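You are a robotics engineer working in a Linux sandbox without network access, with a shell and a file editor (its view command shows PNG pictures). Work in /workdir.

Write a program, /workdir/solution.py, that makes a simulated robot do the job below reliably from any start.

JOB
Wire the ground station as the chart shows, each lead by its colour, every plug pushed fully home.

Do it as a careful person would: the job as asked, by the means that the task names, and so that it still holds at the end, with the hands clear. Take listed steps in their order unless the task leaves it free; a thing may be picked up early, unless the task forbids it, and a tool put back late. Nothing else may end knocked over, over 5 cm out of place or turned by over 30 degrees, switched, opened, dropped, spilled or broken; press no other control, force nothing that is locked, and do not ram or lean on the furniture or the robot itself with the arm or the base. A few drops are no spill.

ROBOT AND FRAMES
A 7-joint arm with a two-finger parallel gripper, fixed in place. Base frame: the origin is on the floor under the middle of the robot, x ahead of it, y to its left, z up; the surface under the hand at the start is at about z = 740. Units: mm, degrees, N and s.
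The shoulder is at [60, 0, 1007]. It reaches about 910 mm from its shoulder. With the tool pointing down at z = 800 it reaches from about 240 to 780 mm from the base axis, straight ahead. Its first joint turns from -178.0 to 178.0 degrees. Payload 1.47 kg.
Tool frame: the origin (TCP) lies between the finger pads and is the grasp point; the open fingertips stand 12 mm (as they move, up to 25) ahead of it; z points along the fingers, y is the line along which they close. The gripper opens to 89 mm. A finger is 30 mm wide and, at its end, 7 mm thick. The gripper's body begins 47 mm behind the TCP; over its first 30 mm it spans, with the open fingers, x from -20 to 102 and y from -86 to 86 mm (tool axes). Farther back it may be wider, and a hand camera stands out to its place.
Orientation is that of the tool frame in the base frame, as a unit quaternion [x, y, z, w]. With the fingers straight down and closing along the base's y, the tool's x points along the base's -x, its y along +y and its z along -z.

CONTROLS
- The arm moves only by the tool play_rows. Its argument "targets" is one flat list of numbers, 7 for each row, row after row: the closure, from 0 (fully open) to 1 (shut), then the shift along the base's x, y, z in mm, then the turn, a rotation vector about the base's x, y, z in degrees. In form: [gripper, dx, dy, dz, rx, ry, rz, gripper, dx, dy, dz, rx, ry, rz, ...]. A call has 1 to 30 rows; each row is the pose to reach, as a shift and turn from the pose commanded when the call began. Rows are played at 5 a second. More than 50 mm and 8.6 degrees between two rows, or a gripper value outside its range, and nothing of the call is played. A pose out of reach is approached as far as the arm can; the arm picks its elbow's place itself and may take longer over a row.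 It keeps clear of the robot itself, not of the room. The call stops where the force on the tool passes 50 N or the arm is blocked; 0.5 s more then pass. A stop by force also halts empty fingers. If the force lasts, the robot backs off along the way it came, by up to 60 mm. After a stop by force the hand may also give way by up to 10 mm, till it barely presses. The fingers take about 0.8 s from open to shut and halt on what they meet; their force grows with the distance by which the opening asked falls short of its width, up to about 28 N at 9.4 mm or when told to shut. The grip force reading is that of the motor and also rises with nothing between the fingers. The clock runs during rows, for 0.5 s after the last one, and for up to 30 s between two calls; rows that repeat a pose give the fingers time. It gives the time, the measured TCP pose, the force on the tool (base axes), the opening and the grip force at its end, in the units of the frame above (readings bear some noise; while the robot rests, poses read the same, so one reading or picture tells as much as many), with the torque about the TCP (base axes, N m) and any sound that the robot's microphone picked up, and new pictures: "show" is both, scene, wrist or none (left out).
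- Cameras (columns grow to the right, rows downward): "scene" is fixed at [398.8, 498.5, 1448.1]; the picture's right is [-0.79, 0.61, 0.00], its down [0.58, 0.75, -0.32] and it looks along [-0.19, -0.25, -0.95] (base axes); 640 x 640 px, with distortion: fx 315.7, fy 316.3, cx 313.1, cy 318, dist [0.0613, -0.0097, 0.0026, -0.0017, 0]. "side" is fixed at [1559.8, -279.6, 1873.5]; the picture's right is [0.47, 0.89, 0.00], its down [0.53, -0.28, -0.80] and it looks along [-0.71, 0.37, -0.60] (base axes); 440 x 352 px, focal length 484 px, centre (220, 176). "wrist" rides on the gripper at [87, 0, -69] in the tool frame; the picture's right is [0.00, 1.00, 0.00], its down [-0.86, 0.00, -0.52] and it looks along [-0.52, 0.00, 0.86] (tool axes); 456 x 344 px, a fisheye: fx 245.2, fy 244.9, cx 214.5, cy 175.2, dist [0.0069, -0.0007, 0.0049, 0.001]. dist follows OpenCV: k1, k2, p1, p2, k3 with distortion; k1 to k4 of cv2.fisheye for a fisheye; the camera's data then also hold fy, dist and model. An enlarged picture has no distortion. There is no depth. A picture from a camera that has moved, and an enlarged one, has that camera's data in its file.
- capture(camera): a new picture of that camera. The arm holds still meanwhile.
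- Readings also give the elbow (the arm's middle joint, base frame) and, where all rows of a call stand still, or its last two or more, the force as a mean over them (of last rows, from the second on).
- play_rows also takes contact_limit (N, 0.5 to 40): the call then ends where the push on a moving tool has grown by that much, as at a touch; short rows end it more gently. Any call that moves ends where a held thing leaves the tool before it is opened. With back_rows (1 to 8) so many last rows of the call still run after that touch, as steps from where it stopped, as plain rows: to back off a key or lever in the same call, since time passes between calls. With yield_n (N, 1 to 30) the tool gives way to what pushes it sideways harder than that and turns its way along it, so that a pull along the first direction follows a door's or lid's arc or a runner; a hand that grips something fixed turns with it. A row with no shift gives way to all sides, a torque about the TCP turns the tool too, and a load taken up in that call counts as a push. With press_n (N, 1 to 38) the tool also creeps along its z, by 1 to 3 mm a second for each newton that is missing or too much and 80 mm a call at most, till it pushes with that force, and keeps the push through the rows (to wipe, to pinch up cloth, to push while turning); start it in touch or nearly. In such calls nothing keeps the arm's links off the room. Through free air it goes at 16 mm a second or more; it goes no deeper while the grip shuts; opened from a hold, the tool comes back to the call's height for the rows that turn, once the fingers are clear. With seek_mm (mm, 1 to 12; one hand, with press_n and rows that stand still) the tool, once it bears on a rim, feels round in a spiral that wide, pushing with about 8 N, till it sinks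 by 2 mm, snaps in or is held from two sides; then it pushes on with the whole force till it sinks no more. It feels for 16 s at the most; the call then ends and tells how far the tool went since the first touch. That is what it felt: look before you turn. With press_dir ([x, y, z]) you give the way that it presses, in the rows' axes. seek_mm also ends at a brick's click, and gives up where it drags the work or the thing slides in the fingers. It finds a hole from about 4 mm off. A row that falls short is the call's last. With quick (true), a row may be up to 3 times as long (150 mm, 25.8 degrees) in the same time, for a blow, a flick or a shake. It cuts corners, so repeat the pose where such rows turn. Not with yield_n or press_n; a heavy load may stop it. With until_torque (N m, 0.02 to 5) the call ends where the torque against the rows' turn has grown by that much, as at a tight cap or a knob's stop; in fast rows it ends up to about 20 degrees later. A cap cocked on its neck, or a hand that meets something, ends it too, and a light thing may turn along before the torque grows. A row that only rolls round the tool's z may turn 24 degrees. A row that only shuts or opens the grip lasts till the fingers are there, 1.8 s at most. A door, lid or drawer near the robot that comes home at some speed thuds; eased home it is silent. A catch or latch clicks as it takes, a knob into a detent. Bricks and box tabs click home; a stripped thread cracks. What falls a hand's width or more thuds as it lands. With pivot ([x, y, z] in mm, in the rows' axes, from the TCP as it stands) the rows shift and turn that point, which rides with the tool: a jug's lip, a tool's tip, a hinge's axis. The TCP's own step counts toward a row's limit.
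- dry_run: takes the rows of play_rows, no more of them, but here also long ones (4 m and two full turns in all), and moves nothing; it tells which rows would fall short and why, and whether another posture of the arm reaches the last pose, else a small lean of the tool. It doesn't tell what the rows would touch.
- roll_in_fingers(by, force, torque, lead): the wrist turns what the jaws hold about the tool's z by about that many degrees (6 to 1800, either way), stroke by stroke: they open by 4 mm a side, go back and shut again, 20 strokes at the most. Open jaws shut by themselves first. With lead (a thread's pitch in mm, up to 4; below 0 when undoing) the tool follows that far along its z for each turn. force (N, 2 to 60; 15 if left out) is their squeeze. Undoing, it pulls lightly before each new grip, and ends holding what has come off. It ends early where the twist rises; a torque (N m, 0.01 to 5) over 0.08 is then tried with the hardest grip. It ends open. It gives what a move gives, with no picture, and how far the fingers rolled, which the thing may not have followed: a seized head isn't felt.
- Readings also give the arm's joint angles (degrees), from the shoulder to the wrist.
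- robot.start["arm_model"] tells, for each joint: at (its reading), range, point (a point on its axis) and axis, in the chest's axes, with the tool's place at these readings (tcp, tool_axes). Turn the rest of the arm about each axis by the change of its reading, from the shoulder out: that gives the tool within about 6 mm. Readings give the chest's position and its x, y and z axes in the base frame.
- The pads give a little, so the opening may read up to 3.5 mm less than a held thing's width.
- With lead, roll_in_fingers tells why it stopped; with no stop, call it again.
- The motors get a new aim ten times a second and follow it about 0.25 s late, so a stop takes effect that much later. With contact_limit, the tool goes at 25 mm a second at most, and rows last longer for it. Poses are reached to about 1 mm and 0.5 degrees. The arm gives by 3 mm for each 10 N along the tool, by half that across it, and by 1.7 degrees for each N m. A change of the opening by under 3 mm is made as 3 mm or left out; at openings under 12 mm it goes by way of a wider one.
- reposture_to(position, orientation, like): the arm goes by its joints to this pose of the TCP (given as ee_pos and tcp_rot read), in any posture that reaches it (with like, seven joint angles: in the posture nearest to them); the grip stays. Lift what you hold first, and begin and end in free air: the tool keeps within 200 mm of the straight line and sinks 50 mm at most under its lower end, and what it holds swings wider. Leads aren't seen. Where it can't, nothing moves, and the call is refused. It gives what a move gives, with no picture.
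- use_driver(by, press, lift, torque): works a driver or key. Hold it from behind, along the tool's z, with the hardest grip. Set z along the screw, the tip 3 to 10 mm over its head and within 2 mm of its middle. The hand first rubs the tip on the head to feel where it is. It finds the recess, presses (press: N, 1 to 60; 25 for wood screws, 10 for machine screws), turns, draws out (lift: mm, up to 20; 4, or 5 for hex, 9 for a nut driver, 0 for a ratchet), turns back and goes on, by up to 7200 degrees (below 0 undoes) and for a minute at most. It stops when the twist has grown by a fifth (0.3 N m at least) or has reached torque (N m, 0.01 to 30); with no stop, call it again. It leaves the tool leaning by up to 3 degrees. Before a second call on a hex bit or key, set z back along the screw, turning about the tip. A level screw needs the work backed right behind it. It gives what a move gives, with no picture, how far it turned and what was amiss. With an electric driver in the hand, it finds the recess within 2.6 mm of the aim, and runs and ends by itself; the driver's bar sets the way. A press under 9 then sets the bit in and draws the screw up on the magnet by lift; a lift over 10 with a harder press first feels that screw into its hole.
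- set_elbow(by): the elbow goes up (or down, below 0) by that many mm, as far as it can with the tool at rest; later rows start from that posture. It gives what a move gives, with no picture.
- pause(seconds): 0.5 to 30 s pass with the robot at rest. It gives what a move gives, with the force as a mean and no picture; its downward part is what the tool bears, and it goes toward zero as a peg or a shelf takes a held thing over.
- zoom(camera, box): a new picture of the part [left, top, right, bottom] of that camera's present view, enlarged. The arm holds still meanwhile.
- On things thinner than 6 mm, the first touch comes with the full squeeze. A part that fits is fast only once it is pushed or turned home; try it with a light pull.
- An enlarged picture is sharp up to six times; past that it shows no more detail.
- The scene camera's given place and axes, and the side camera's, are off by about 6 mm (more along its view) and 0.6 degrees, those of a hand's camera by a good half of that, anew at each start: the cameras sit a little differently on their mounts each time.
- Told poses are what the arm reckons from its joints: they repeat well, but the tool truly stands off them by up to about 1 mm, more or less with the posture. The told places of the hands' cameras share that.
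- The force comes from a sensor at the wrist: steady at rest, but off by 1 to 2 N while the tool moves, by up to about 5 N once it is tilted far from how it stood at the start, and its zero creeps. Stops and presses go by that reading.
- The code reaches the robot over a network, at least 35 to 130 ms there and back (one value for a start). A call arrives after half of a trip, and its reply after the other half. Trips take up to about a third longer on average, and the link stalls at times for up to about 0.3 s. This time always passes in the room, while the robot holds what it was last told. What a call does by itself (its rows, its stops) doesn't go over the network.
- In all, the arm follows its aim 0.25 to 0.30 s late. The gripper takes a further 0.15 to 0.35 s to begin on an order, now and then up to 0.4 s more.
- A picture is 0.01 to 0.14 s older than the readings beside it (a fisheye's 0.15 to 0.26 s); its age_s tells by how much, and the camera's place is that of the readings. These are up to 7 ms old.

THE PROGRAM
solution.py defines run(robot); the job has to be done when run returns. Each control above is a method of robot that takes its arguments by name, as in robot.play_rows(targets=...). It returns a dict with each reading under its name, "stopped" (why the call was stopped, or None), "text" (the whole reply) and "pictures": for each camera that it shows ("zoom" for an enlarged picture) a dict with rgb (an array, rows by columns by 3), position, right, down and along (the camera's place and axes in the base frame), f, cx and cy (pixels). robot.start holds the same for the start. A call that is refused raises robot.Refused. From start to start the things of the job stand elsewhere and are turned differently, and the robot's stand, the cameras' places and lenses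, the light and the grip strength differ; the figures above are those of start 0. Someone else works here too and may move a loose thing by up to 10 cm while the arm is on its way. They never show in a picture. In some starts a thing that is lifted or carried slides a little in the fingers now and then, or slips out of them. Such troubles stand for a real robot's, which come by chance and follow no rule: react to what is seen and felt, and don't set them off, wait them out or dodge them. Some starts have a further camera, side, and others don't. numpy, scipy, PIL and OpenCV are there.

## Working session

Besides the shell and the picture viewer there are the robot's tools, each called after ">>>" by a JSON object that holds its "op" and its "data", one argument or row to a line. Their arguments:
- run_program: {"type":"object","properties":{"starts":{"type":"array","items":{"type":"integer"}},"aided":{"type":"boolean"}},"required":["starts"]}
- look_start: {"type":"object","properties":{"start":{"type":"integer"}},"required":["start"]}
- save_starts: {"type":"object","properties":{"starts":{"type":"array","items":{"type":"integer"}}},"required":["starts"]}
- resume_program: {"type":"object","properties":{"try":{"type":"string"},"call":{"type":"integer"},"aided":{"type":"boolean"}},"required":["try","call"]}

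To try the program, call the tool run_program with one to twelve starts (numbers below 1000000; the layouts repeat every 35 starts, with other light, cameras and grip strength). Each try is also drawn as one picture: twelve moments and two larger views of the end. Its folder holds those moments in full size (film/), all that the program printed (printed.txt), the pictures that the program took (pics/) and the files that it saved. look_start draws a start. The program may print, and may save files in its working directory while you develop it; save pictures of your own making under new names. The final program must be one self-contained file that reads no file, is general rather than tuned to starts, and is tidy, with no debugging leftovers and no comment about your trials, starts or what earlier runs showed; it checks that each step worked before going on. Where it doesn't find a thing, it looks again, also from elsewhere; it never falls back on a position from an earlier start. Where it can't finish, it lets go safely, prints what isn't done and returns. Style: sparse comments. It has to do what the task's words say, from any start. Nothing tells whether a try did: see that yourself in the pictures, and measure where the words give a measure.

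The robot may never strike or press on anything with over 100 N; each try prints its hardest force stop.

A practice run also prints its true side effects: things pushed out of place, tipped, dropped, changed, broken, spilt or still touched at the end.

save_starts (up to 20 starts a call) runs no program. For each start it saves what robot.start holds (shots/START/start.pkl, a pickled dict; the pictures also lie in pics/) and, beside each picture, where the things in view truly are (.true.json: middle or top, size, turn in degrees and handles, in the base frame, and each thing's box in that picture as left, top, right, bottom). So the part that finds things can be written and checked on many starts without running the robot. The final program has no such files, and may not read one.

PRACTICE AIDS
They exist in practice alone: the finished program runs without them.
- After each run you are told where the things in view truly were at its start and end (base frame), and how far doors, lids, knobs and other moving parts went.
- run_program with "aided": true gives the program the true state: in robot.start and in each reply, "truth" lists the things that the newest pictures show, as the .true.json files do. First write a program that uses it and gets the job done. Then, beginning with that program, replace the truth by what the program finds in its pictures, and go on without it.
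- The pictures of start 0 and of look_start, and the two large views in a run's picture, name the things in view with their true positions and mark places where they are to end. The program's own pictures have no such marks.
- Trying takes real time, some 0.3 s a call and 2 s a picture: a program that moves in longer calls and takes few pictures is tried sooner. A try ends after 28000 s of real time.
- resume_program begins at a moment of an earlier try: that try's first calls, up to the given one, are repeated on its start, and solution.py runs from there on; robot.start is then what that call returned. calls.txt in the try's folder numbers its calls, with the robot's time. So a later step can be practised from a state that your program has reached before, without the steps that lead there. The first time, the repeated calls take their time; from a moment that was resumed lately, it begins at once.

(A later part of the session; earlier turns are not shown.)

```bash
cd /workdir && cat src/30_arm.py src/40_station.py
```

```text
def finger_tip(opening):
    """How far the fingertips stand ahead of the TCP."""
    return np.sqrt(55.0 ** 2 - (opening / 2 - 9.0) ** 2) - 30.0


def hand_points(opening):
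    """Points on the outside of the hand and its camera, in the tool frame."""
    gap, tip = opening / 2, finger_tip(opening)
    side = [(x, gap + y, tip - z) for x in (-15, 0, 15) for y, z in ((0, 0), (7, 0), (7, 12), (7, 25), (7, 40))]
    side += [(x, gap + y, tip - z) for x in (-8, 8)
             for y, z in ((14, 10), (14, 25), (18, 45), (29, 54), (40, 62), (51, 70), (47, 84))]
    side += [(x * a, y * b, z) for x, y, z in ((22, 52, -47), (27, 53, -72), (31, 52, -98), (34, 50, -124), (37, 47, -150))
             for a, b in ((-1, 0), (1, 0), (-1, 0.5), (1, 0.5), (-0.8, 1), (0.8, 1), (0, 1))]
    side += [(38 * np.cos(a), 38 * np.sin(a), -180) for a in np.linspace(0, np.pi, 5)] + [(0, 53, -165)]
    side += [(x, 14, z) for x, z in ((-56, -84), (-56, -102), (-56, -121), (97, -67), (109, -88), (87, -101), (74, -80))]
    side = np.array(side, float)
    return np.vstack([side, side * [1, -1, 1]])


def segment_distance(points, a, b):
    t = np.clip((points - a) @ (b - a) / ((b - a) @ (b - a)), 0, 1)
    return np.linalg.norm(points - a - t[..., None] * (b - a), axis=-1)


class Planner:
    """Chooses postures, and ways between them, that keep off the station, the table and the robot itself."""

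    MAST = np.array([[-80.0, 190.0, 700.0], [-95.0, 180.0, 1900.0]])

    def __init__(self, start):
        self.kin, self.station, self.dice = Kinematics(start), None, np.random.default_rng(0)
        self.hand = hand_points(READY_OPENING)
        self.column = np.array([self.kin.shoulder * [1, 1, 0], self.kin.shoulder])

    def gaps(self, q):
        """Free room in mm: round the hand, round the links, and between the arm and the robot's own body."""
        elbow, wrist, tcp, R = self.kin.forward(q)
        hand = tcp[..., None, :] + self.hand[::2] @ np.swapaxes(R, -1, -2)
        neck = tcp - 235 * R[..., 2]
        links = np.stack([neck, wrist, 0.7 * wrist + 0.3 * elbow, 0.35 * wrist + 0.65 * elbow, elbow], -2)
        hand_gap, link_gap = hand[..., 2].min(-1) - TABLE - 30, links[..., 2].min(-1) - TABLE - 65
        if self.station:
            hand_gap = np.minimum(hand_gap, self.station.distance(hand).min(-1))
            link_gap = np.minimum(link_gap, self.station.distance(links).min(-1) - 62)
        upper = (elbow + self.kin.shoulder)[..., None, :] / 2
        own = np.minimum.reduce([
            segment_distance(hand, *self.column).min(-1) - 70,
            segment_distance(links[..., :2, :], *self.column).min(-1) - 125,
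            segment_distance(np.concatenate([links, upper], -2), *self.MAST).min(-1) - 105])
        return hand_gap, link_gap, own

    def strain(self, q):
        """How awkward postures are, by their joints alone."""
        spare = np.minimum(q - self.kin.limits[:, 0], self.kin.limits[:, 1] - q)
        spare[..., 3] = np.minimum(1.7 * (self.kin.limits[3, 1] - q[..., 3]), q[..., 3] - 30)
        low_elbow = np.maximum(self.kin.shoulder[2] + 250 - self.kin.forward(q)[0][..., 2], 0)
        low_elbow *= ramp(q[..., 3], 60, 130) + 0.3
        return (6 * (ramp(spare, 25, 0) ** 2).sum(-1) + (low_elbow / 90) ** 2
                + (q[..., 2] / 80) ** 4 + (q[..., 2] / 120) ** 2 + (q[..., 4] / 170) ** 2)

    def postures(self, p, R, count=24):
        """Good postures for a pose with their costs, the best first."""
        q = self.kin.postures(p, R)
        cost = self.strain(q)
        keep = spread(q, cost, 2 * count)
        q, cost = q[keep], cost[keep]
        _, links, own = self.gaps(q)
        cost = cost + 4 * ramp(own, 35, 0) ** 2 + 3 * ramp(links, 30, 0) ** 2 + 99 * ((own < 0) | (links < 0))
        order = np.argsort(cost)[:count]
        order = order[cost[order] < 12]
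        return q[order], cost[order]

    def way_cost(self, a, b):
        """Cost of straight moves of the joints from postures a to postures b; infinite where they won't do."""
        a, b = np.broadcast_arrays(a, b)
        steps = int(np.clip(np.abs(b - a).max(initial=0) / 9, 7, 22))
        t = np.linspace(0, 1, steps)[:, None]
        q = a[:, None] + t * (b - a)[:, None]
        tcp = self.kin.forward(q)[2]
        stray = np.linalg.norm(tcp - tcp[:, :1] - t * (tcp[:, -1:] - tcp[:, :1]), axis=-1).max(1)
        sink = np.minimum(tcp[:, 0, 2], tcp[:, -1, 2]) - tcp[..., 2].min(1)
        ok = (stray < 185) & (sink < 45)
        for gap, margin in zip(self.gaps(q[ok]), (25, 15, 10)):
            need = np.minimum(margin, gap[:, :1] - 2 + 150 * t[:, 0]), gap[:, -1:] - 2 + 150 * (1 - t[:, 0])
            stray[ok] += np.where((gap >= np.minimum(*need)).all(1), 0, np.inf)
        return np.where(ok, stray / 100 + np.linalg.norm((b - a) * [1, 1, 1, 1, 0.7, 0.7, 0.5], axis=1) / 120, np.inf)

    def routes(self, q, goals, costs):
        """Lists of postures that lead from q to one of the goals: straight ones first, then by way of others."""
        direct = costs + self.way_cost(q[None], goals)
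        for i in np.argsort(direct)[:4]:
            if direct[i] < costs.min() + 5:
                yield [goals[i]]
        for stops in (1, 1, 2, 2, 3, 3, 4):
            pick = self.dice.integers(min(len(goals), 12), size=700)
            t = np.linspace(0, 1, stops + 2)[:, None]
            detour = self.dice.normal(size=(len(pick), 1, 7)) + 0.4 * self.dice.normal(size=(len(pick), stops + 2, 7))
            detour *= self.dice.uniform(2, 35, (len(pick), 1, 1)) * np.sin(np.pi * t)
            paths = np.clip(q + t * (goals[pick] - q)[:, None] + detour, *self.kin.limits.T)
            room = np.min(self.gaps(paths[:, 1:-1]), 0).min(1)
            total = costs[pick] + np.where(room > 25, 3 * ramp(room, 70, 25), np.inf) + self.strain(paths[:, 1:-1]).mean(1) / 3
            for k in range(stops + 1):
                alive = np.argsort(total)[:min(np.isfinite(total).sum(), 250)]
                paths, total = paths[alive], total[alive] + self.way_cost(paths[alive, k], paths[alive, k + 1])
            for i in np.argsort(total)[:min(np.isfinite(total).sum(), 3)]:
                yield list(paths[i, 1:])


def spread(q, cost, count):
    """The cheapest postures that differ from one another."""
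    free, chosen = cost < 12, []
    while free.any() and len(chosen) < count:
        chosen.append(np.flatnonzero(free)[cost[free].argmin()])
        free &= np.abs(q - q[chosen[-1]]).max(1) > 12
    return np.array(chosen, int)


class Arm:
    """The robot's controls, in absolute poses."""

    def __init__(self, robot):
        self.robot, self.planner = robot, Planner(robot.start)
        self.closure, self.fix, self.sounds = 0.0, np.zeros(6), Counter()
        self.note(robot.start)
        self.lens = View(robot.start["pictures"]["wrist"])
        self.eye = (self.lens.place - self.p) @ self.R
        self.eye_axes = self.lens.axes @ self.R

    def note(self, reply):
        self.p = np.array(reply["ee_pos"], float)
        self.R = Rot.from_quat(reply["tcp_rot"]).as_matrix()
        self.q = np.array(reply["joint angles"], float)
        self.opening, self.stopped = reply["opening"], reply["stopped"]
        self.force = np.array(reply.get("mean force", reply["wrist_force"]), float)
        self.sounds.update(sound for sound in ("snap", "pop") if sound in str(reply.get("heard")))

    def rows(self, p, R, step, rest):
        shift, spin = np.asarray(p, float) - self.p, Rot.from_matrix(R @ self.R.T).as_rotvec(degrees=True)
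        n = int(np.clip(np.ceil(max(np.linalg.norm(shift) / step, np.linalg.norm(spin) / 7)), 1, 30 - rest))
        return [float(x) for k in range(1, n + rest + 1)
                for x in (self.closure, *(shift * min(k, n) / n), *(spin * min(k, n) / n))]

    def line(self, p, R=None, step=20.0, rest=1, **options):
        """A straight move. Tells whether it ran to its end."""
        self.note(self.robot.play_rows(targets=self.rows(p, self.R if R is None else R, step, rest), **options))
        return not self.stopped and np.linalg.norm(self.p - p) < 3

    def nudge(self, shift):
        """A short step, after which the force is read at rest."""
        self.line(self.p + shift, rest=3)

    def reaches(self, *poses):
        """Whether straight moves would get through these poses."""
        rows = [x for p, R in poses for x in self.rows(p, R, np.inf, 0)[-7:]]
        return "fall short" not in self.robot.dry_run(targets=rows)["text"]

    def grip(self, opening, rest=2):
        self.closure = float(1 - opening / FULL_OPENING)
        self.line(self.p, rest=rest)

    def travel(self, p, R, goals=None):
        """Go through free air to a pose, in a posture of the planner's choice."""
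        goals, costs = self.planner.postures(p, R) if goals is None else goals
        for _ in range(3 if len(goals) else 0):
            start = self.q
            for route in self.planner.routes(start, goals, costs):
                poses = [self.planner.kin.forward(q)[2:] for q in route[:-1]] + [(p, R)]
                if all(self.reposture(*pose, q) for pose, q in zip(poses, route)):
                    return
                if np.abs(self.q - start).max() > 2:
                    break
            else:
                break
        raise Trouble("no way to the pose")

    def reposture(self, p, R, like):
        try:
            self.note(self.robot.reposture_to(position=[float(x) for x in p], like=like.tolist(),
                                              orientation=Rot.from_matrix(R).as_quat().tolist()))
        except self.robot.Refused:
            return False
        if self.stopped:
            raise Trouble(self.stopped)
        return np.linalg.norm(self.p - p) < 5

    def pixels(self, points, p, R):
        """Where the hand's camera would see points with the tool at a pose."""
        return self.lens.pixels(((points - p) @ R - self.eye) @ self.eye_axes.T)

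    def viewpoints(self, points, eye, heading):
        """Tool poses with the hand's camera at eye, turned so that it sees the points clear of the fingers; the best first."""
        options, ranked = [], []
        width, station = self.lens.rgb.shape[1], self.planner.station
        for angles in itertools.product(range(0, 360, 15), range(-60, 61, 5), range(-30, 31, 15)):
            R = tool_axes(*angles)
            p = eye - R @ self.eye
            u, v = self.pixels(points, p, R).T
            if u.min() > 12 and u.max() < width - 30 and v.min() > 10 and v.max() < 190:
                off = 0 if heading is None else wrap(angles[0] - heading)
                options.append(((off / 25) ** 2 + (angles[1] / 45) ** 2 + (angles[2] / 25) ** 2, p, R))
        for cost, p, R in sorted(options, key=lambda o: o[0]):
            if len(ranked) == 60:
                break
            hand = p + self.planner.hand @ R.T
            if hand[:, 2].min() > TABLE + 55 and (not station or station.distance(hand).min() > 30):
                goals, costs = self.planner.postures(p, R, 12)
                if len(goals):
                    ranked.append((cost + (costs + np.linalg.norm(goals - self.q, axis=1) / 130).min(), p, R))
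        return [pose for _, *pose in sorted(ranked, key=lambda o: o[0])]

    def aim(self, points, eye, heading=None):
        """Bring the hand's camera to eye, or else nearer to where the arm is at ease, looking at the points."""
        at_ease = 430 * level(heading_of(eye)) + (TABLE + 480) * UP
        for share in (0, 0.15, 0.35):
            for pose in self.viewpoints(points, eye + share * (at_ease - eye), heading)[:6:2]:
                try:
                    return self.travel(*pose)
                except Trouble:
                    continue
        raise Trouble("no place to look from")

    def in_tool_frame(self, view):
        return View(dict(view.picture, position=self.eye, **dict(zip(("right", "down", "along"), self.eye_axes))), self.fix)

    def look(self, points=None):
        """A picture from the hand's camera, enlarged round the points if there are any."""
        if points is None:
            return View(self.robot.capture(camera="wrist")["pictures"]["wrist"], self.fix)
        uv, size = self.pixels(points, self.p, self.R), np.array(self.lens.rgb.shape[1::-1])
        half = np.maximum((uv.max(0) - uv.min(0)) / 2, 38)
        middle = np.clip((uv.max(0) + uv.min(0)) / 2, 38, size - 38)
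        box = [*np.maximum(middle - half, 0), *np.minimum(middle + half, size)]
        return View(self.robot.zoom(camera="wrist", box=[int(x) for x in box])["pictures"]["zoom"], self.fix)


def spot_station(views):
    """A rough place of the station, from its blue receiver and green recorder; None if they don't show."""
    step, reach = 6.0, np.arange(-900, 900, 6.0)
    grid = sheet([0, 0, TABLE + 70], [1, 0, 0], [0, 1, 0], reach, reach)
    blue, green = np.zeros((2, *grid.shape[:2]), np.float32)
    for view in views:
        r, g, b = balanced(view.rgb).transpose(2, 0, 1)
        top = np.maximum.reduce([r, g, b]) + 0.05
        blue += view.sample(ramp((b - np.maximum(1.3 * r, g)) / top, 0.12, 0.22), grid)
        green += view.sample(ramp((g - np.maximum(r, b)) / top, 0.08, 0.18), grid)
    kernel = sheet([0, 0, TABLE], [step, 0, 0], [0, step, 0], np.arange(-44, 45), np.arange(-44, 45))
    best, found = 0.35, None
    for facing in range(0, 360, 2):
        around, score = Station(0, 0, facing).local(kernel)[..., :2], grid @ level(facing) > 200
        for image, device in ((blue, "receiver"), (green, "recorder")):
            low, high = np.array(DEVICES[device])[:, :2]
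            inside = ((around > low) & (around < high)).all(-1).astype(np.float32)
            score = score * np.sqrt(np.abs(cv2.filter2D(image, -1, inside / inside.sum(), borderType=cv2.BORDER_CONSTANT)))
        if score.max() > best:
            best, found = score.max(), Station(*grid.reshape(-1, 3)[score.argmax(), :2], facing)
    return found


def ring_response(grey, radius, scale):
    """How much a thin bright ring stands out, all the way round, at each pixel."""
    half = int((radius + 2.5) * scale)
    y, x = np.mgrid[-half:half + 1, -half:half + 1] / scale
    r, angle = np.hypot(x, y), np.arctan2(y, x)
    parts = []
    for a in np.arange(8) * np.pi / 4:
        sector = np.maximum(np.cos(angle - a) - 0.8, 0)
        bands = [sector * np.exp(-0.5 * ((r - radius - d) / 0.3) ** 2) for d in (0, -1.0, 1.1)]
        ring, inner, outer = (cv2.filter2D(grey, -1, (b / b.sum()).astype(np.float32)) for b in bands)
        parts.append((ring - np.maximum(inner, outer) + 0.25 * (ring - inner)) / (ring + 10))
    return np.sort(parts, 0)[:5].mean(0)


def find_rings(view, station, sockets, slack):
    """Pixels of the rings of one device's sockets, sought within slack of where they are thought to be."""
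    scale, xs = 5, np.array([SOCKETS[s][2] for s in sockets])
    pad = int(slack) + 14
    grid = station.base(sheet([xs[0], 0, SOCKET_HEIGHT], [1 / scale, 0, 0], [0, 0, -1 / scale],
                              np.arange(-pad * scale, (xs[-1] - xs[0] + pad) * scale), np.arange(-pad * scale, pad * scale)))
    grey = view.sample(cv2.GaussianBlur(view.rgb.astype(np.float32).mean(2), (0, 0), 0.5), grid)
    maps = {av: ring_response(grey, 2.25 if av else 3.25, scale) for av in set(map(is_av, sockets))}
    loose = {av: ndimage.maximum_filter(np.sqrt(np.maximum(m, 0)), 13) for av, m in maps.items()}
    shifts = np.arange(-int(slack * scale), int(slack * scale) + 1)
    best = (-1.0,)
    for stretch in np.linspace(-slack, slack, 7) / 250 + 1:
        columns = np.round(((xs - xs.mean()) * stretch + xs.mean() - xs[0] + pad) * scale).astype(int)
        score = sum(loose[is_av(s)][np.ix_(shifts + pad * scale, shifts + c)] for s, c in zip(sockets, columns))
        score = ndimage.uniform_filter(score, 5)
        row, column = np.unravel_index(score.argmax(), score.shape)
        best = max(best, (score.max(), shifts[row] + pad * scale, tuple(columns + shifts[column])))
    found = {}
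    for s, column in zip(sockets, best[2]):
        window = np.s_[best[1] - 10:best[1] + 11, column - 10:column + 11]
        response = maps[is_av(s)][window]
        if response.max() > 0.03:
            weight = np.maximum(response - 0.6 * response.max(), 0)
            found[s] = view.project((grid[window] * weight[..., None]).sum((0, 1)) / weight.sum())
    return found


def fit_station(sightings, rough):
    """The station's place and the camera's mount that best explain the rings, with each ring's miss in mm."""
    def misses(x):
        station, out = Station(*x[:3]), []
        for picture, rings in sightings:
            view = View(picture, x[3:])
            for s, uv in rings.items():
                depth = (station.socket(s) - view.place) @ view.axes[2]
                out.append((view.project(station.socket(s)) - uv) / view.focal * depth)
        return np.array(out).reshape(-1, 2)

    guess = np.r_[rough.origin[:2], rough.facing, np.zeros(6)]
    doubt = np.array([40, 40, 5, 3, 3, 3, 0.4, 0.4, 0.4])
    x = guess
    for loss in ("soft_l1", "cauchy"):
        x = least_squares(lambda x: np.r_[misses(x).ravel() / 0.5, (x - guess) / doubt], x, loss=loss, f_scale=2.0).x
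    return Station(*x[:3]), x[3:], np.linalg.norm(misses(x), axis=1)


def read_chart(view, station):
    """The lead's colour for each socket, from the lines that hang under the chart's terminals; None if unclear."""
    slope = np.array([0, np.sin(np.radians(CHART_LEAN)), np.cos(np.radians(CHART_LEAN))])
    grid = station.base(sheet(CHART_FOOT, [0.5, 0, 0], slope, np.arange(-470, 470), np.arange(60, 170)))
    image = cv2.blur(view.sample(view.rgb.astype(np.float32), grid), (1, 3))
    paper = cv2.blur(cv2.morphologyEx(image, cv2.MORPH_CLOSE, np.ones((1, 25))), (25, 1)) + 1
    ink = np.clip(image / paper, 0, 1)
    bright = paper.min(2) > 0.6 * np.percentile(paper.min(2), 85)
    names, votes = list(HUES), {}
    for row, lit in zip(ink, bright):
        runs, count = ndimage.label((np.ptp(row, axis=1) > 0.13) & lit)
        if count == len(SOCKETS):
            colours = np.array([row[runs == k + 1].mean(0) for k in range(count)], np.float32)
            off = np.abs(wrap(cv2.cvtColor(colours[None], cv2.COLOR_RGB2HSV)[0, :, :1] - np.repeat([*HUES.values()], 2)))
            lines, slots = linear_sum_assignment(off ** 2)
            if off[lines, slots].max() < 25:
                reading = tuple(names[k // 2] for k in slots)
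                votes[reading] = votes.get(reading, 0) + 1
    reading = max(votes, key=votes.get, default=None)
    if reading is None or votes[reading] < max(4, 0.7 * sum(votes.values())):
        return None
    pairs = {name: [s for s, colour in enumerate(reading) if colour == name] for name in names}
    return pairs if all(is_av(a) == is_av(b) for a, b in pairs.values()) else None


def locate_station(arm):
    views = [View(picture) for picture in arm.robot.start["pictures"].values()]
    bearing = heading_of(arm.p)
    for swing in (0, 45, -45, 90, -90, None):
        station = spot_station(views)
        if station or swing is None:
            break
        spot = 450 * level(bearing + swing)
        arm.aim(np.array([spot + TABLE * UP]), 0.8 * spot + (TABLE + 520) * UP)
        views.append(arm.look())
    if not station:
        raise Trouble("the ground station wasn't found")
    return station


def measure_station(arm, station):
    """Sight all sockets from several sides, which also calibrates the hand's camera."""
    groups = {name: [s for s, socket in enumerate(SOCKETS) if socket[0] == name] for name in DEVICES}
    shots = []
    stands = [(-150, 90, "receiver", "power box"), (-60, 0, "receiver", "power box", "recorder"),
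              (130, -90, "power box", "recorder"), (250, -90, "recorder", "monitor"), (260, 150, "recorder", "monitor"),
              (-100, 180, "receiver", "power box"), (300, 0, "recorder", "monitor"), (80, 90, "power box", "recorder")]
    for count, (x, heading, *devices) in enumerate(stands, 1):
        frames = [station.base(corners((SOCKETS[groups[d][0]][2] - 22, 0, 18), (SOCKETS[groups[d][-1]][2] + 22, 0, 62)))
                  for d in devices]
        arm.planner.station = station
        try:
            arm.aim(np.vstack(frames), station.base([x, -165, 195]), station.facing + heading)
        except Trouble:
            continue
        shots += [(arm.look(frame).picture, groups[d]) for d, frame in zip(devices, frames)]
        if count < 5:
            continue
        fitted, fix = station, np.zeros(6)
        for slack in (22, 4):
            sightings = [(picture, find_rings(View(picture, fix), fitted, group, slack)) for picture, group in shots]
            fitted, fix, misses = fit_station(sightings, station)
        seen = np.array([s for _, rings in sightings for s in rings])[misses < 1.5]
        trace("rings", len(misses), len(seen), np.round(np.median(misses), 2), fitted.origin.round(1), round(fitted.facing, 2), fix.round(2))
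        if len(seen) >= 18 and len(set(seen)) == len(SOCKETS):
            arm.planner.station, arm.fix = fitted, fix
            return fitted
    raise Trouble("the sockets weren't found")


def study_chart(arm, station):
    terminals = station.base(corners((-225, 150, 165), (225, 178, 240)))
    for eye in ([0, -130, 400], [50, -90, 440], [-40, -160, 340]):
        try:
            arm.aim(terminals, station.base(eye))
        except Trouble:
            continue
        pairs = read_chart(arm.look(terminals), station)
        if pairs:
            return pairs
    raise Trouble("the chart couldn't be read")
```

```bash
cd /workdir && cat src/70_job.py
```

```text
SEARCH = [(0, 0), (0, 1.8), (0, -1.8), (1.8, 0), (-1.8, 0), (0, 3.6), (0, -3.6), (1.8, 2), (-1.8, 2), (1.8, -2), (-1.8, -2)]


def before_socket(station, socket, held):
    """The tool's poses on the last stretch to a socket: above and before it, right before it, and past home."""
    seat, R = seat_pose(station, socket, held)
    pin = pin_length(socket)
    return [(seat + station.axes @ [0, y, z], R) for y, z in ((-pin - 30, 35), (-pin - 10, 6), (3, 0))]


def carry_ways(station, held, start, goal, anchor):
    """Lists of poses along which a held plug stays clear of the station and doesn't pull on its anchor."""
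    parts = np.vstack([hand_points(2 * PLUG_HALF[1]), held.centre + np.outer((-25, 0, 29), held.axes[:, 0])])
    tail = held.centre - (PLUG_HALF[0] + SLEEVE) * held.axes[:, 0]
    (a, A), (b, B) = start, goal
    need = min(12, *(station.distance(p + parts @ R.T).min() - 2 for p, R in (start, goal)))
    for rise, out in sorted(itertools.product((15, 45, 80, 130), (0, 25, 55, 90)), key=sum):
        first, last = station.local(np.array([a, b]))
        first[2] = last[2] = max(first[2], last[2]) + rise
        last[1] -= out
        first[1] = min(first[1], max(last[1], first[1] - out))
        way = [(station.base(first), A), (station.base(last), B), goal]
        poses = [(p + t * (q - p), Rot.from_rotvec(t * Rot.from_matrix(Q @ P.T).as_rotvec()).as_matrix() @ P)
                 for (p, P), (q, Q) in zip([start] + way, way) for t in np.linspace(0, 1, 16)]
        if station.distance(np.array([p + parts @ R.T for p, R in poses])).min() < need:
            continue
        if anchor is not None:
            spans = [np.linalg.norm(p + R @ tail - anchor) for p, R in poses]
            if max(spans) > max(spans[0] + 8, LEAD_LENGTH - 35):
                continue
        yield way


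class Job:
    def __init__(self, arm, station, pairs):
        self.arm, self.station, self.pairs = arm, station, pairs
        self.colours = {socket: colour for colour, pair in pairs.items() for socket in pair}
        self.overview, self.failures, self.pops = None, [], {}

    def open_sockets(self, colour):
        return [s for s in self.pairs[colour] if s not in self.station.filled]

    def anchor(self, colour):
        """Where the lead leaves its plugged end, if it has one."""
        for socket in set(self.pairs[colour]) & self.station.filled:
            return self.station.socket(socket) - (2 * PLUG_HALF[0] + SLEEVE) * self.station.inward

    def overlook(self, stands):
        """Look down on the table from several places, the nearest first. Gives the wide views and the enlarged ones."""
        arm, station, wide, enlarged = self.arm, self.station, [], []
        for x, y, z in sorted(stands, key=lambda stand: abs(stand[0] - station.local(arm.p)[0])):
            field = [(x + side, *edge) for side in (-200, 0, 200) for edge in ((-235, 0), (-5, 45))]
            arm.aim(station.base(field), station.base([x, y, z]))
            wide.append(arm.look())
            enlarged += [arm.look(station.base(corners((x, -245, 0), (x + side, 0, 0)))) for side in (-240, 240)]
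        return wide, enlarged

    def add_plugs(self, plugs, views):
        """Add the loose plugs in the views that aren't known yet, each from the view that is most nearly above it."""
        for plug in sorted((p for view in views for p in find_plugs(view, self.station)),
                           key=lambda p: np.linalg.norm(p.centre - p.view.place)):
            same = [p for p in plugs if p.colour == plug.colour]
            if len(same) < len(self.open_sockets(plug.colour)) and all(np.linalg.norm(p.centre - plug.centre) > 25 for p in same):
                plugs.append(replace(plug, view=self.overview))
        return len(plugs) + len(self.station.filled) == len(SOCKETS)

    def survey(self):
        """Look over sockets and table, and again from elsewhere if a plug doesn't show. Gives the loose plugs."""
        station, plugs = self.station, []
        wide, enlarged = self.overlook([(-150, -120, 360), (290, -120, 360)])
        self.overview = Overview(station, wide + enlarged)
        self.views = wide + enlarged
        nearest = {s: min(wide, key=lambda view: np.linalg.norm(view.place - station.socket(s))) for s in self.colours}
        self.inspect([s for s, view in nearest.items()
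                      if (s in station.filled) == (standing_out(view, station, s, self.colours[s]) is None)])
        if not (self.add_plugs(plugs, wide) or self.add_plugs(plugs, enlarged)):
            trace("missing plugs", len(plugs), len(station.filled))
            self.add_plugs(plugs, sum(self.overlook([(70, -230, 270)]), []))
        return plugs

    def inspect(self, sockets):
        """Look closely at sockets and note which hold their plug. One that may not be fully home is pushed home."""
        arm, station, doubtful = self.arm, self.station, {}
        for _, group in itertools.groupby(sorted(sockets), key=lambda s: SOCKETS[s][0]):
            frames = {s: station.base(corners((SOCKETS[s][2] - 16, -50, 30), (SOCKETS[s][2] + 16, 0, 50))) for s in group}
            points = np.vstack(list(frames.values()))
            arm.aim(points, points.mean(0) + station.axes @ [0, -70, 190])
            for socket, frame in frames.items():
                out = standing_out(arm.look(frame), station, socket, self.colours[socket])
                trace("inspect", socket, out)
                station.filled.discard(socket)
                if out is not None:
                    station.filled.add(socket)
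                    if out > 4 or self.pops.get(socket) != arm.sounds["pop"]:
                        doubtful[socket] = max(out, 0)
        for socket, out in doubtful.items():
            self.reseat(socket, out)
        return not doubtful and station.filled >= set(sockets)

    def failed_at(self, plug):
        """The grasps that were tried in vain on a plug that lies here."""
        return [grasp for old, grasp in self.failures if old.colour == plug.colour and np.linalg.norm(old.centre - plug.centre) < 20]

    def lay_of(self, colour, plugs):
        """How a lead lies and which of its plugs goes to which socket; no lay if its loose plugs don't show."""
        station, sockets = self.station, self.open_sockets(colour)
        own = sorted((p for p in plugs if p.colour == colour), key=lambda p: station.local(p.centre)[0])
        if sockets and not own:
            return None, {}
        if len(own) < len(sockets):
            hidden = lying(colour, *(own[0].centre - (LEAD_LENGTH + 50) * own[0].axes[:, 0])[:2], own[0].heading + 180)
            own = sorted([*own, hidden], key=lambda p: station.local(p.centre)[0])
        goes = dict(zip(sockets, own))
        ends = [End(s, station.local(goes[s].centre)[:2], (goes[s].axes[:, 0] @ station.axes)[:2]) if s in goes else End(s)
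                for s in self.pairs[colour]]
        return Lay(*ends), {s: plug for s, plug in goes.items() if plug.view}

    def choose(self, plugs):
        """The socket to fill next and its plug, such that the leads get least in one another's way."""
        leads = [lead for lead in (self.lay_of(colour, plugs) for colour in self.pairs) if lead[0]]
        lays, known, best = tuple(lay for lay, _ in leads), {}, None
        steps = [(step_trouble(lays, lay, socket) + trouble_ahead(advance(lays, lay, socket), known)
                  + len(self.failed_at(plug)) ** 2 / 2, socket, plug) for lay, goes in leads for socket, plug in goes.items()]
        for trouble, socket, plug in sorted(steps):
            if best and trouble > best[0]:
                break
            grasp = plan_grasp(self.arm, plug, socket)
            trace("option", plug.colour, socket, self.station.local(plug.centre)[:2].round(), round(wrap(plug.heading - self.station.facing)), round(trouble, 1), grasp and (tuple(grasp.style), round(grasp.cost, 1)))
            trouble += min(grasp.cost if grasp else np.inf, 10) * (0.15 if len(self.open_sockets(plug.colour)) == 1 else 0.5)
            if not best or trouble < best[0]:
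                best = trouble, socket, plug
        if not best:
            raise Trouble("no loose plug is in sight")
        return best[1:]

    def look_again(self, plug, reach):
        """The same plug in an enlarged picture, or None."""
        view = self.arm.look(plug.patch((-reach, reach), (-reach, reach)).reshape(-1, 3))
        middle = self.station.local(plug.centre)[:2]
        found = [p for p in find_plugs(view, self.station, middle - reach, middle + reach) if p.colour == plug.colour]
        return min(found, key=lambda p: np.linalg.norm(p.centre - plug.centre), default=None)

    def study(self, plug):
        """The plug as a close look from above shows it."""
        station = self.station
        x, y, _ = station.local(plug.centre)
        for eye in ([x, min(y, -75), 240], [x + 50, y - 90, 220], [x - 50, y - 90, 220]):
            self.arm.aim(plug.patch((-55, 55), (-55, 55)).reshape(-1, 3), station.base(eye), plug.heading)
            seen = self.look_again(plug, 65)
            if seen:
                return seen
        raise Trouble(f"the {plug.colour} plug is no longer there")

    def hover(self, grasp, onward=()):
        """Go over a grasp in a posture from which the arm gets down to it and, if it can, to the onward poses."""
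        arm = self.arm
        goals, costs = arm.planner.postures(grasp.hover, grasp.R)
        ahead = [(grasp.p - 3 * grasp.up, grasp.R), (grasp.hover, grasp.R)]
        if onward:
            ends, strains = arm.planner.postures(*onward[-1])
            costs = costs + (strains + np.linalg.norm(goals[:, None] - ends, axis=-1) / 35).min(1, initial=20)
        goals, costs = goals[np.argsort(costs)], np.sort(costs)
        for attempt in range(4):
            arm.travel(grasp.hover, grasp.R, (goals, costs))
            if arm.reaches(*ahead, *onward):
                return
            trace("hover posture won't do", attempt)
            others = np.abs(goals - arm.q).max(1) > 40
            if not others.any():
                break
            goals, costs = goals[others], costs[others]
        if not arm.reaches(*ahead):
            raise Trouble(f"the arm doesn't reach the {grasp.plug.colour} lead")

    def refine(self, grasp):
        """The same grasp, on a last look from where the hand hovers."""
        old = grasp.plug
        new = self.look_again(old, 45)
        if not new:
            view = self.arm.look(old.patch((-45, 45), (-45, 45)).reshape(-1, 3))
            trace("not seen from hover")
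            if view.sample(view.colours[old.colour], old.patch(np.arange(-12, 13, 2), (-3, 0, 3))).mean() < 0.25:
                raise Trouble(f"the {old.colour} plug is no longer there")
            return grasp
        swing = wrap(2 * (new.heading - old.heading)) / 2
        trace("refine", (new.centre - old.centre) @ old.axes, round(swing, 1))
        if np.linalg.norm(new.centre - old.centre) > 6 or abs(swing) > 10:
            raise Trouble(f"the {old.colour} plug has moved")
        return Grasp(lying(old.colour, *new.centre[:2], old.heading + swing, old.view), grasp.style)

    def close_on(self, grasp, gap, widths):
        """Come down till the table is felt, rise by gap and shut on something within widths. Gives how high the hand stayed."""
        arm, up = self.arm, grasp.up
        arm.closure = 1 - grasp.opening / FULL_OPENING
        arm.line(grasp.p + 48 * up, grasp.R)
        arm.line(grasp.p + 18 * up, grasp.R, contact_limit=4)
        if not arm.stopped:
            arm.line(grasp.p - (0 if grasp.style.rise else 4) * up, grasp.R, step=2.0, contact_limit=3)
        high = (arm.p - grasp.p) @ up + TABLE_GAP * bool(arm.stopped)
        trace("touch", round(high, 2))
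        if high + grasp.style.rise > 7:
            raise Trouble("something is in the way of the fingers")
        if arm.stopped and not grasp.sink:
            arm.line(arm.p + gap * up, grasp.R)
        arm.closure = 1.0
        arm.line(arm.p - max(grasp.sink - TABLE_GAP, 0) * up, rest=6)
        trace("opening", arm.opening)
        if not widths[0] < arm.opening < widths[1]:
            raise Trouble("the fingers didn't shut on what they were to take")
        return high

    def take(self, grasp):
        """Take a plug and lift it. Gives the hold that is to be expected."""
        arm, style = self.arm, grasp.style
        high = self.close_on(grasp, TABLE_GAP, (9 if style.rough else 12.2, 15.8 if abs(style.roll) > 8 else 13.7))
        if not arm.line(arm.p + 45 * grasp.up, contact_limit=7 if style.roll else 5):
            raise Trouble("the plug didn't come up")
        return replace(grasp.held, centre=grasp.held.centre - high * nominal_hold("", style.tilt).axes[:, 2])

    def tug(self, grasp, shift):
        """Take a lead by its cable and draw its plug to a better place."""
        arm, spot = self.arm, grasp.plug
        frame = spot.patch((-45, 45), (-45, 45)).reshape(-1, 3)
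        arm.aim(frame, spot.centre + 230 * UP, spot.heading)
        spot = centred(spot, arm.look(frame))
        grasp = spot and cable_grasp(arm, spot, shift)
        trace("tug spot", grasp and (self.station.local(spot.centre), round(grasp.clutter(), 2)))
        if not grasp or grasp.clutter() > 0.9:
            raise Trouble("the cable can't be taken there")
        self.hover(grasp, [(grasp.p + 14 * UP + shift, grasp.R)])
        self.close_on(grasp, 0.0, (0.3, 5.5))
        if arm.line(arm.p + 14 * UP, contact_limit=6):
            arm.line(arm.p + shift, contact_limit=4)
        trace("tug ended", arm.stopped, arm.opening)
        self.let_go()

    def carry(self, held, goal, *onward):
        """Carry the held plug to a pose from which the onward ones are reached. Tells whether there is a way."""
        arm = self.arm
        for way in itertools.islice(carry_ways(self.station, held, (arm.p, arm.R), goal, self.anchor(held.colour)), 8):
            if arm.reaches(*way, *onward):
                for pose in way:
                    arm.line(*pose, rest=0, contact_limit=5)
                    if arm.stopped:
                        trace("carry stopped", arm.stopped, arm.force)
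                        raise Trouble(f"the {held.colour} lead got caught or slipped")
                return True
        trace("no way to carry")
        return False

    def lay_down(self, held):
        """Put the held plug on a free part of the table, where it can be taken well."""
        arm, station = self.arm, self.station
        now = Plug(held.colour, arm.p + arm.R @ held.centre, arm.R @ held.axes)
        anchor, others, options = self.anchor(held.colour), self.overview.others(held.colour), []
        here = station.local(now.centre)
        for x, y, swing in itertools.product(here[0] + np.arange(-150, 151, 15), range(-195, -80, 10), (0, 25, -25)):
            plug = lying(held.colour, *station.base([x, y, 0])[:2], now.heading + swing)
            if anchor is None or np.linalg.norm(plug.centre - anchor) < LEAD_LENGTH - 20:
                way = np.linalg.norm((plug.centre - now.centre)[:2]) / 60 + abs(swing) / 40
                turned = abs(wrap(plug.heading - station.facing)) / 60
                options.append((awkwardness(station, self.overview, others, plug) + way + turned, plug))
        for _, plug in sorted(options, key=lambda o: o[0])[:30]:
            R = plug.axes @ held.axes.T
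            p = plug.centre - R @ held.centre
            if station.distance(p + arm.planner.hand @ R.T).min() > 12 and self.carry(held, (p + 30 * UP, R), (p, R)):
                trace("lay down at", station.local(plug.centre))
                break
        self.let_go()

    def let_go(self):
        """Lower the hand till it touches, open it and rise."""
        arm = self.arm
        lowest = (arm.p + hand_points(arm.opening) @ arm.R.T)[:, 2].min() - TABLE
        if lowest > 8:
            arm.line(arm.p - (lowest - 3) * UP, step=5, contact_limit=2.5)
        self.withdraw()

    def withdraw(self, back=0.0):
        arm = self.arm
        arm.grip(READY_OPENING + 2, rest=3)
        for out, up in ((0.3 * back, 22), (0.7 * back + 10, 75)):
            arm.line(arm.p + self.station.axes @ [0, -out, up], step=10, rest=0)

    def press(self, seat, pin, zero, snaps):
        """Push on in short steps till the plug snaps in or won't go further. Gives what is left to go."""
        arm, axes = self.arm, self.station.axes
        for _ in range(25):
            force, left = (arm.force - zero) @ axes, (seat - arm.p) @ axes[:, 1]
            entered = left < pin - 2.5
            trace("push", "left %.1f" % left, force, (arm.p - seat) @ axes)
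            if arm.sounds["snap"] > snaps:
                arm.nudge(axes[:, 1])
                break
            if left < -5 or -force[1] > (46 if entered else 9):
                break
            arm.nudge(axes @ [0.06 * force[0], 3.0 if entered else 2.0, 0.06 * force[2]])
        return left

    def push_home(self, socket, held):
        """Feel for the socket's hole and push the held plug in. Tells whether it snapped home."""
        arm, station = self.arm, self.station
        seat, R = seat_pose(station, socket, held)
        pin, snaps = pin_length(socket), arm.sounds["snap"]
        clear = before_socket(station, socket, held)
        arm.line(*clear[1], step=10, rest=0, contact_limit=6)
        for right, up in SEARCH:
            start = seat + station.axes @ [right, -pin - 3, up]
            arm.line(start, R, step=5, rest=3)
            zero = arm.force
            arm.line(start + 8 * station.inward, R, step=1.5, rest=0, contact_limit=4)
            left = self.press(seat, pin, zero, snaps)
            trace("tried", right, up, "left %.1f" % left, "force %.0f" % np.linalg.norm(arm.force - zero), arm.sounds["snap"] - snaps, (arm.p - seat) @ station.axes)
            if left < pin - 2.5 or arm.opening < PLUG_HALF[1]:
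                break
        arm.nudge(0.3 * (arm.force - zero))
        if arm.sounds["snap"] > snaps:
            return True
        arm.line(arm.p - (pin + 10 - left) * station.inward, step=3)
        arm.line(*clear[0])
        return False

    def reseat(self, socket, out):
        """Take hold of a plug in its socket and push it home."""
        arm, station = self.arm, self.station
        seat, R = seat_pose(station, socket, nominal_hold("", suited_tilts(station, socket)[0]))
        grip = seat - out * station.inward
        arm.grip(READY_OPENING + 2)
        arm.travel(grip + station.axes @ [0, -25, 60], R)
        if arm.line(grip + station.axes @ [0, -7, 22], R) and arm.line(grip, R, step=4, rest=3, contact_limit=4):
            zero = arm.force
            arm.grip(0)
            left = self.press(seat, np.inf, zero, arm.sounds["snap"])
            trace("reseat", socket, left, arm.force - zero)
            arm.nudge(0.3 * (arm.force - zero))
            self.pops[socket] = arm.sounds["pop"]
        self.withdraw(25)

    def connect(self, socket, grasp):
        """Take a plug and plug it in, or at least lay it where that can be done."""
        arm, station, onward = self.arm, self.station, []
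        if not grasp.style.rough and fits(station, socket, grasp.held, 1.5):
            last = before_socket(station, socket, grasp.held)
            onward = next(carry_ways(station, grasp.held, (grasp.hover, grasp.R), last[0], None), []) + last
        self.hover(grasp, onward)
        expected = self.take(self.refine(grasp))
        held = onward and measure_hold(arm, expected, socket)
        if held and fits(station, socket, held, 1.5) and self.carry(held, *before_socket(station, socket, held)):
            held = measure_hold(arm, expected, socket)
            if held and fits(station, socket, held, 1.5) and self.push_home(socket, held):
                station.filled.add(socket)
                self.pops[socket] = arm.sounds["pop"]
                return self.withdraw(25)
        if arm.opening < 3:
            raise Trouble(f"the {grasp.plug.colour} plug slipped out")
        self.lay_down(held or expected)

    def work_on(self, socket, sighted):
        """One try at a plug: by its body where that promises well, else by its cable."""
        failed = self.failed_at(sighted)
        self.failures.append((sighted, None))
        plug = self.study(sighted)
        grasp = plan_grasp(self.arm, plug, socket, [g.style for g in failed if g and g.style.tilt + g.style.shift != 4.5])
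        trace("close", (plug.centre - sighted.centre) @ plug.axes, grasp and (tuple(grasp.style), round(grasp.cost, 1), "clutter", round(grasp.clutter(), 2), "bite", int(grasp.bite())))
        cost = grasp.cost + len(failed) if grasp else np.inf
        if cost > 4.5:
            tug = plan_tug(self.arm, sighted, self.anchor(plug.colour), [g.plug.centre for g in failed if g])
            trace("tug plan", tug and (round(tug[0].cost, 1), self.station.local(tug[0].plug.centre)[:2], (tug[1] @ self.station.axes)[:2], self.station.local(tug[0].after.centre)[:2]))
            if tug and 3 + 0.45 * tug[0].cost < cost:
                self.failures[-1] = sighted, tug[0]
                return self.tug(*tug)
        if not grasp:
            raise Trouble(f"the {plug.colour} plug is out of reach")
        self.failures[-1] = sighted, grasp
        self.connect(socket, grasp)

    def wire(self):
        """Tells whether all plugs were seen to be home."""
        for _ in range(30):
            try:
                if len(self.station.filled) < len(SOCKETS):
                    socket, plug = self.choose(self.survey())
                    trace("=== next", plug.colour, socket)
                    self.work_on(socket, plug)
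                elif self.inspect(range(len(SOCKETS))):
                    return True
            except Trouble as trouble:
                trace("TROUBLE", trouble)
                self.make_safe()
        return False

    def make_safe(self):
        """Put down what the fingers hold, and get the hand well above the table."""
        arm = self.arm
        if arm.closure == 1 and arm.opening > 1:
            self.let_go()
        arm.closure = 1 - READY_OPENING / FULL_OPENING
        arm.line(arm.p + max(TABLE + 130 - arm.p[2], 0) * UP, contact_limit=8)


def run(robot):
    arm = Arm(robot)
    try:
        arm.grip(READY_OPENING)
        station = measure_station(arm, locate_station(arm))
        job = Job(arm, station, study_chart(arm, station))
    except Trouble as trouble:
        print(f"Nothing is wired: {trouble}.")
        return
    if job.wire():
        print("All leads are plugged in as the chart shows.")
    else:
        missing = [f"{job.colours[s]} plug in {socket_name(s)}" for s in sorted(set(job.colours) - station.filled)]
        print("Not done:", ", ".join(missing) or "the last check of the plugs")
    job.make_safe()
```

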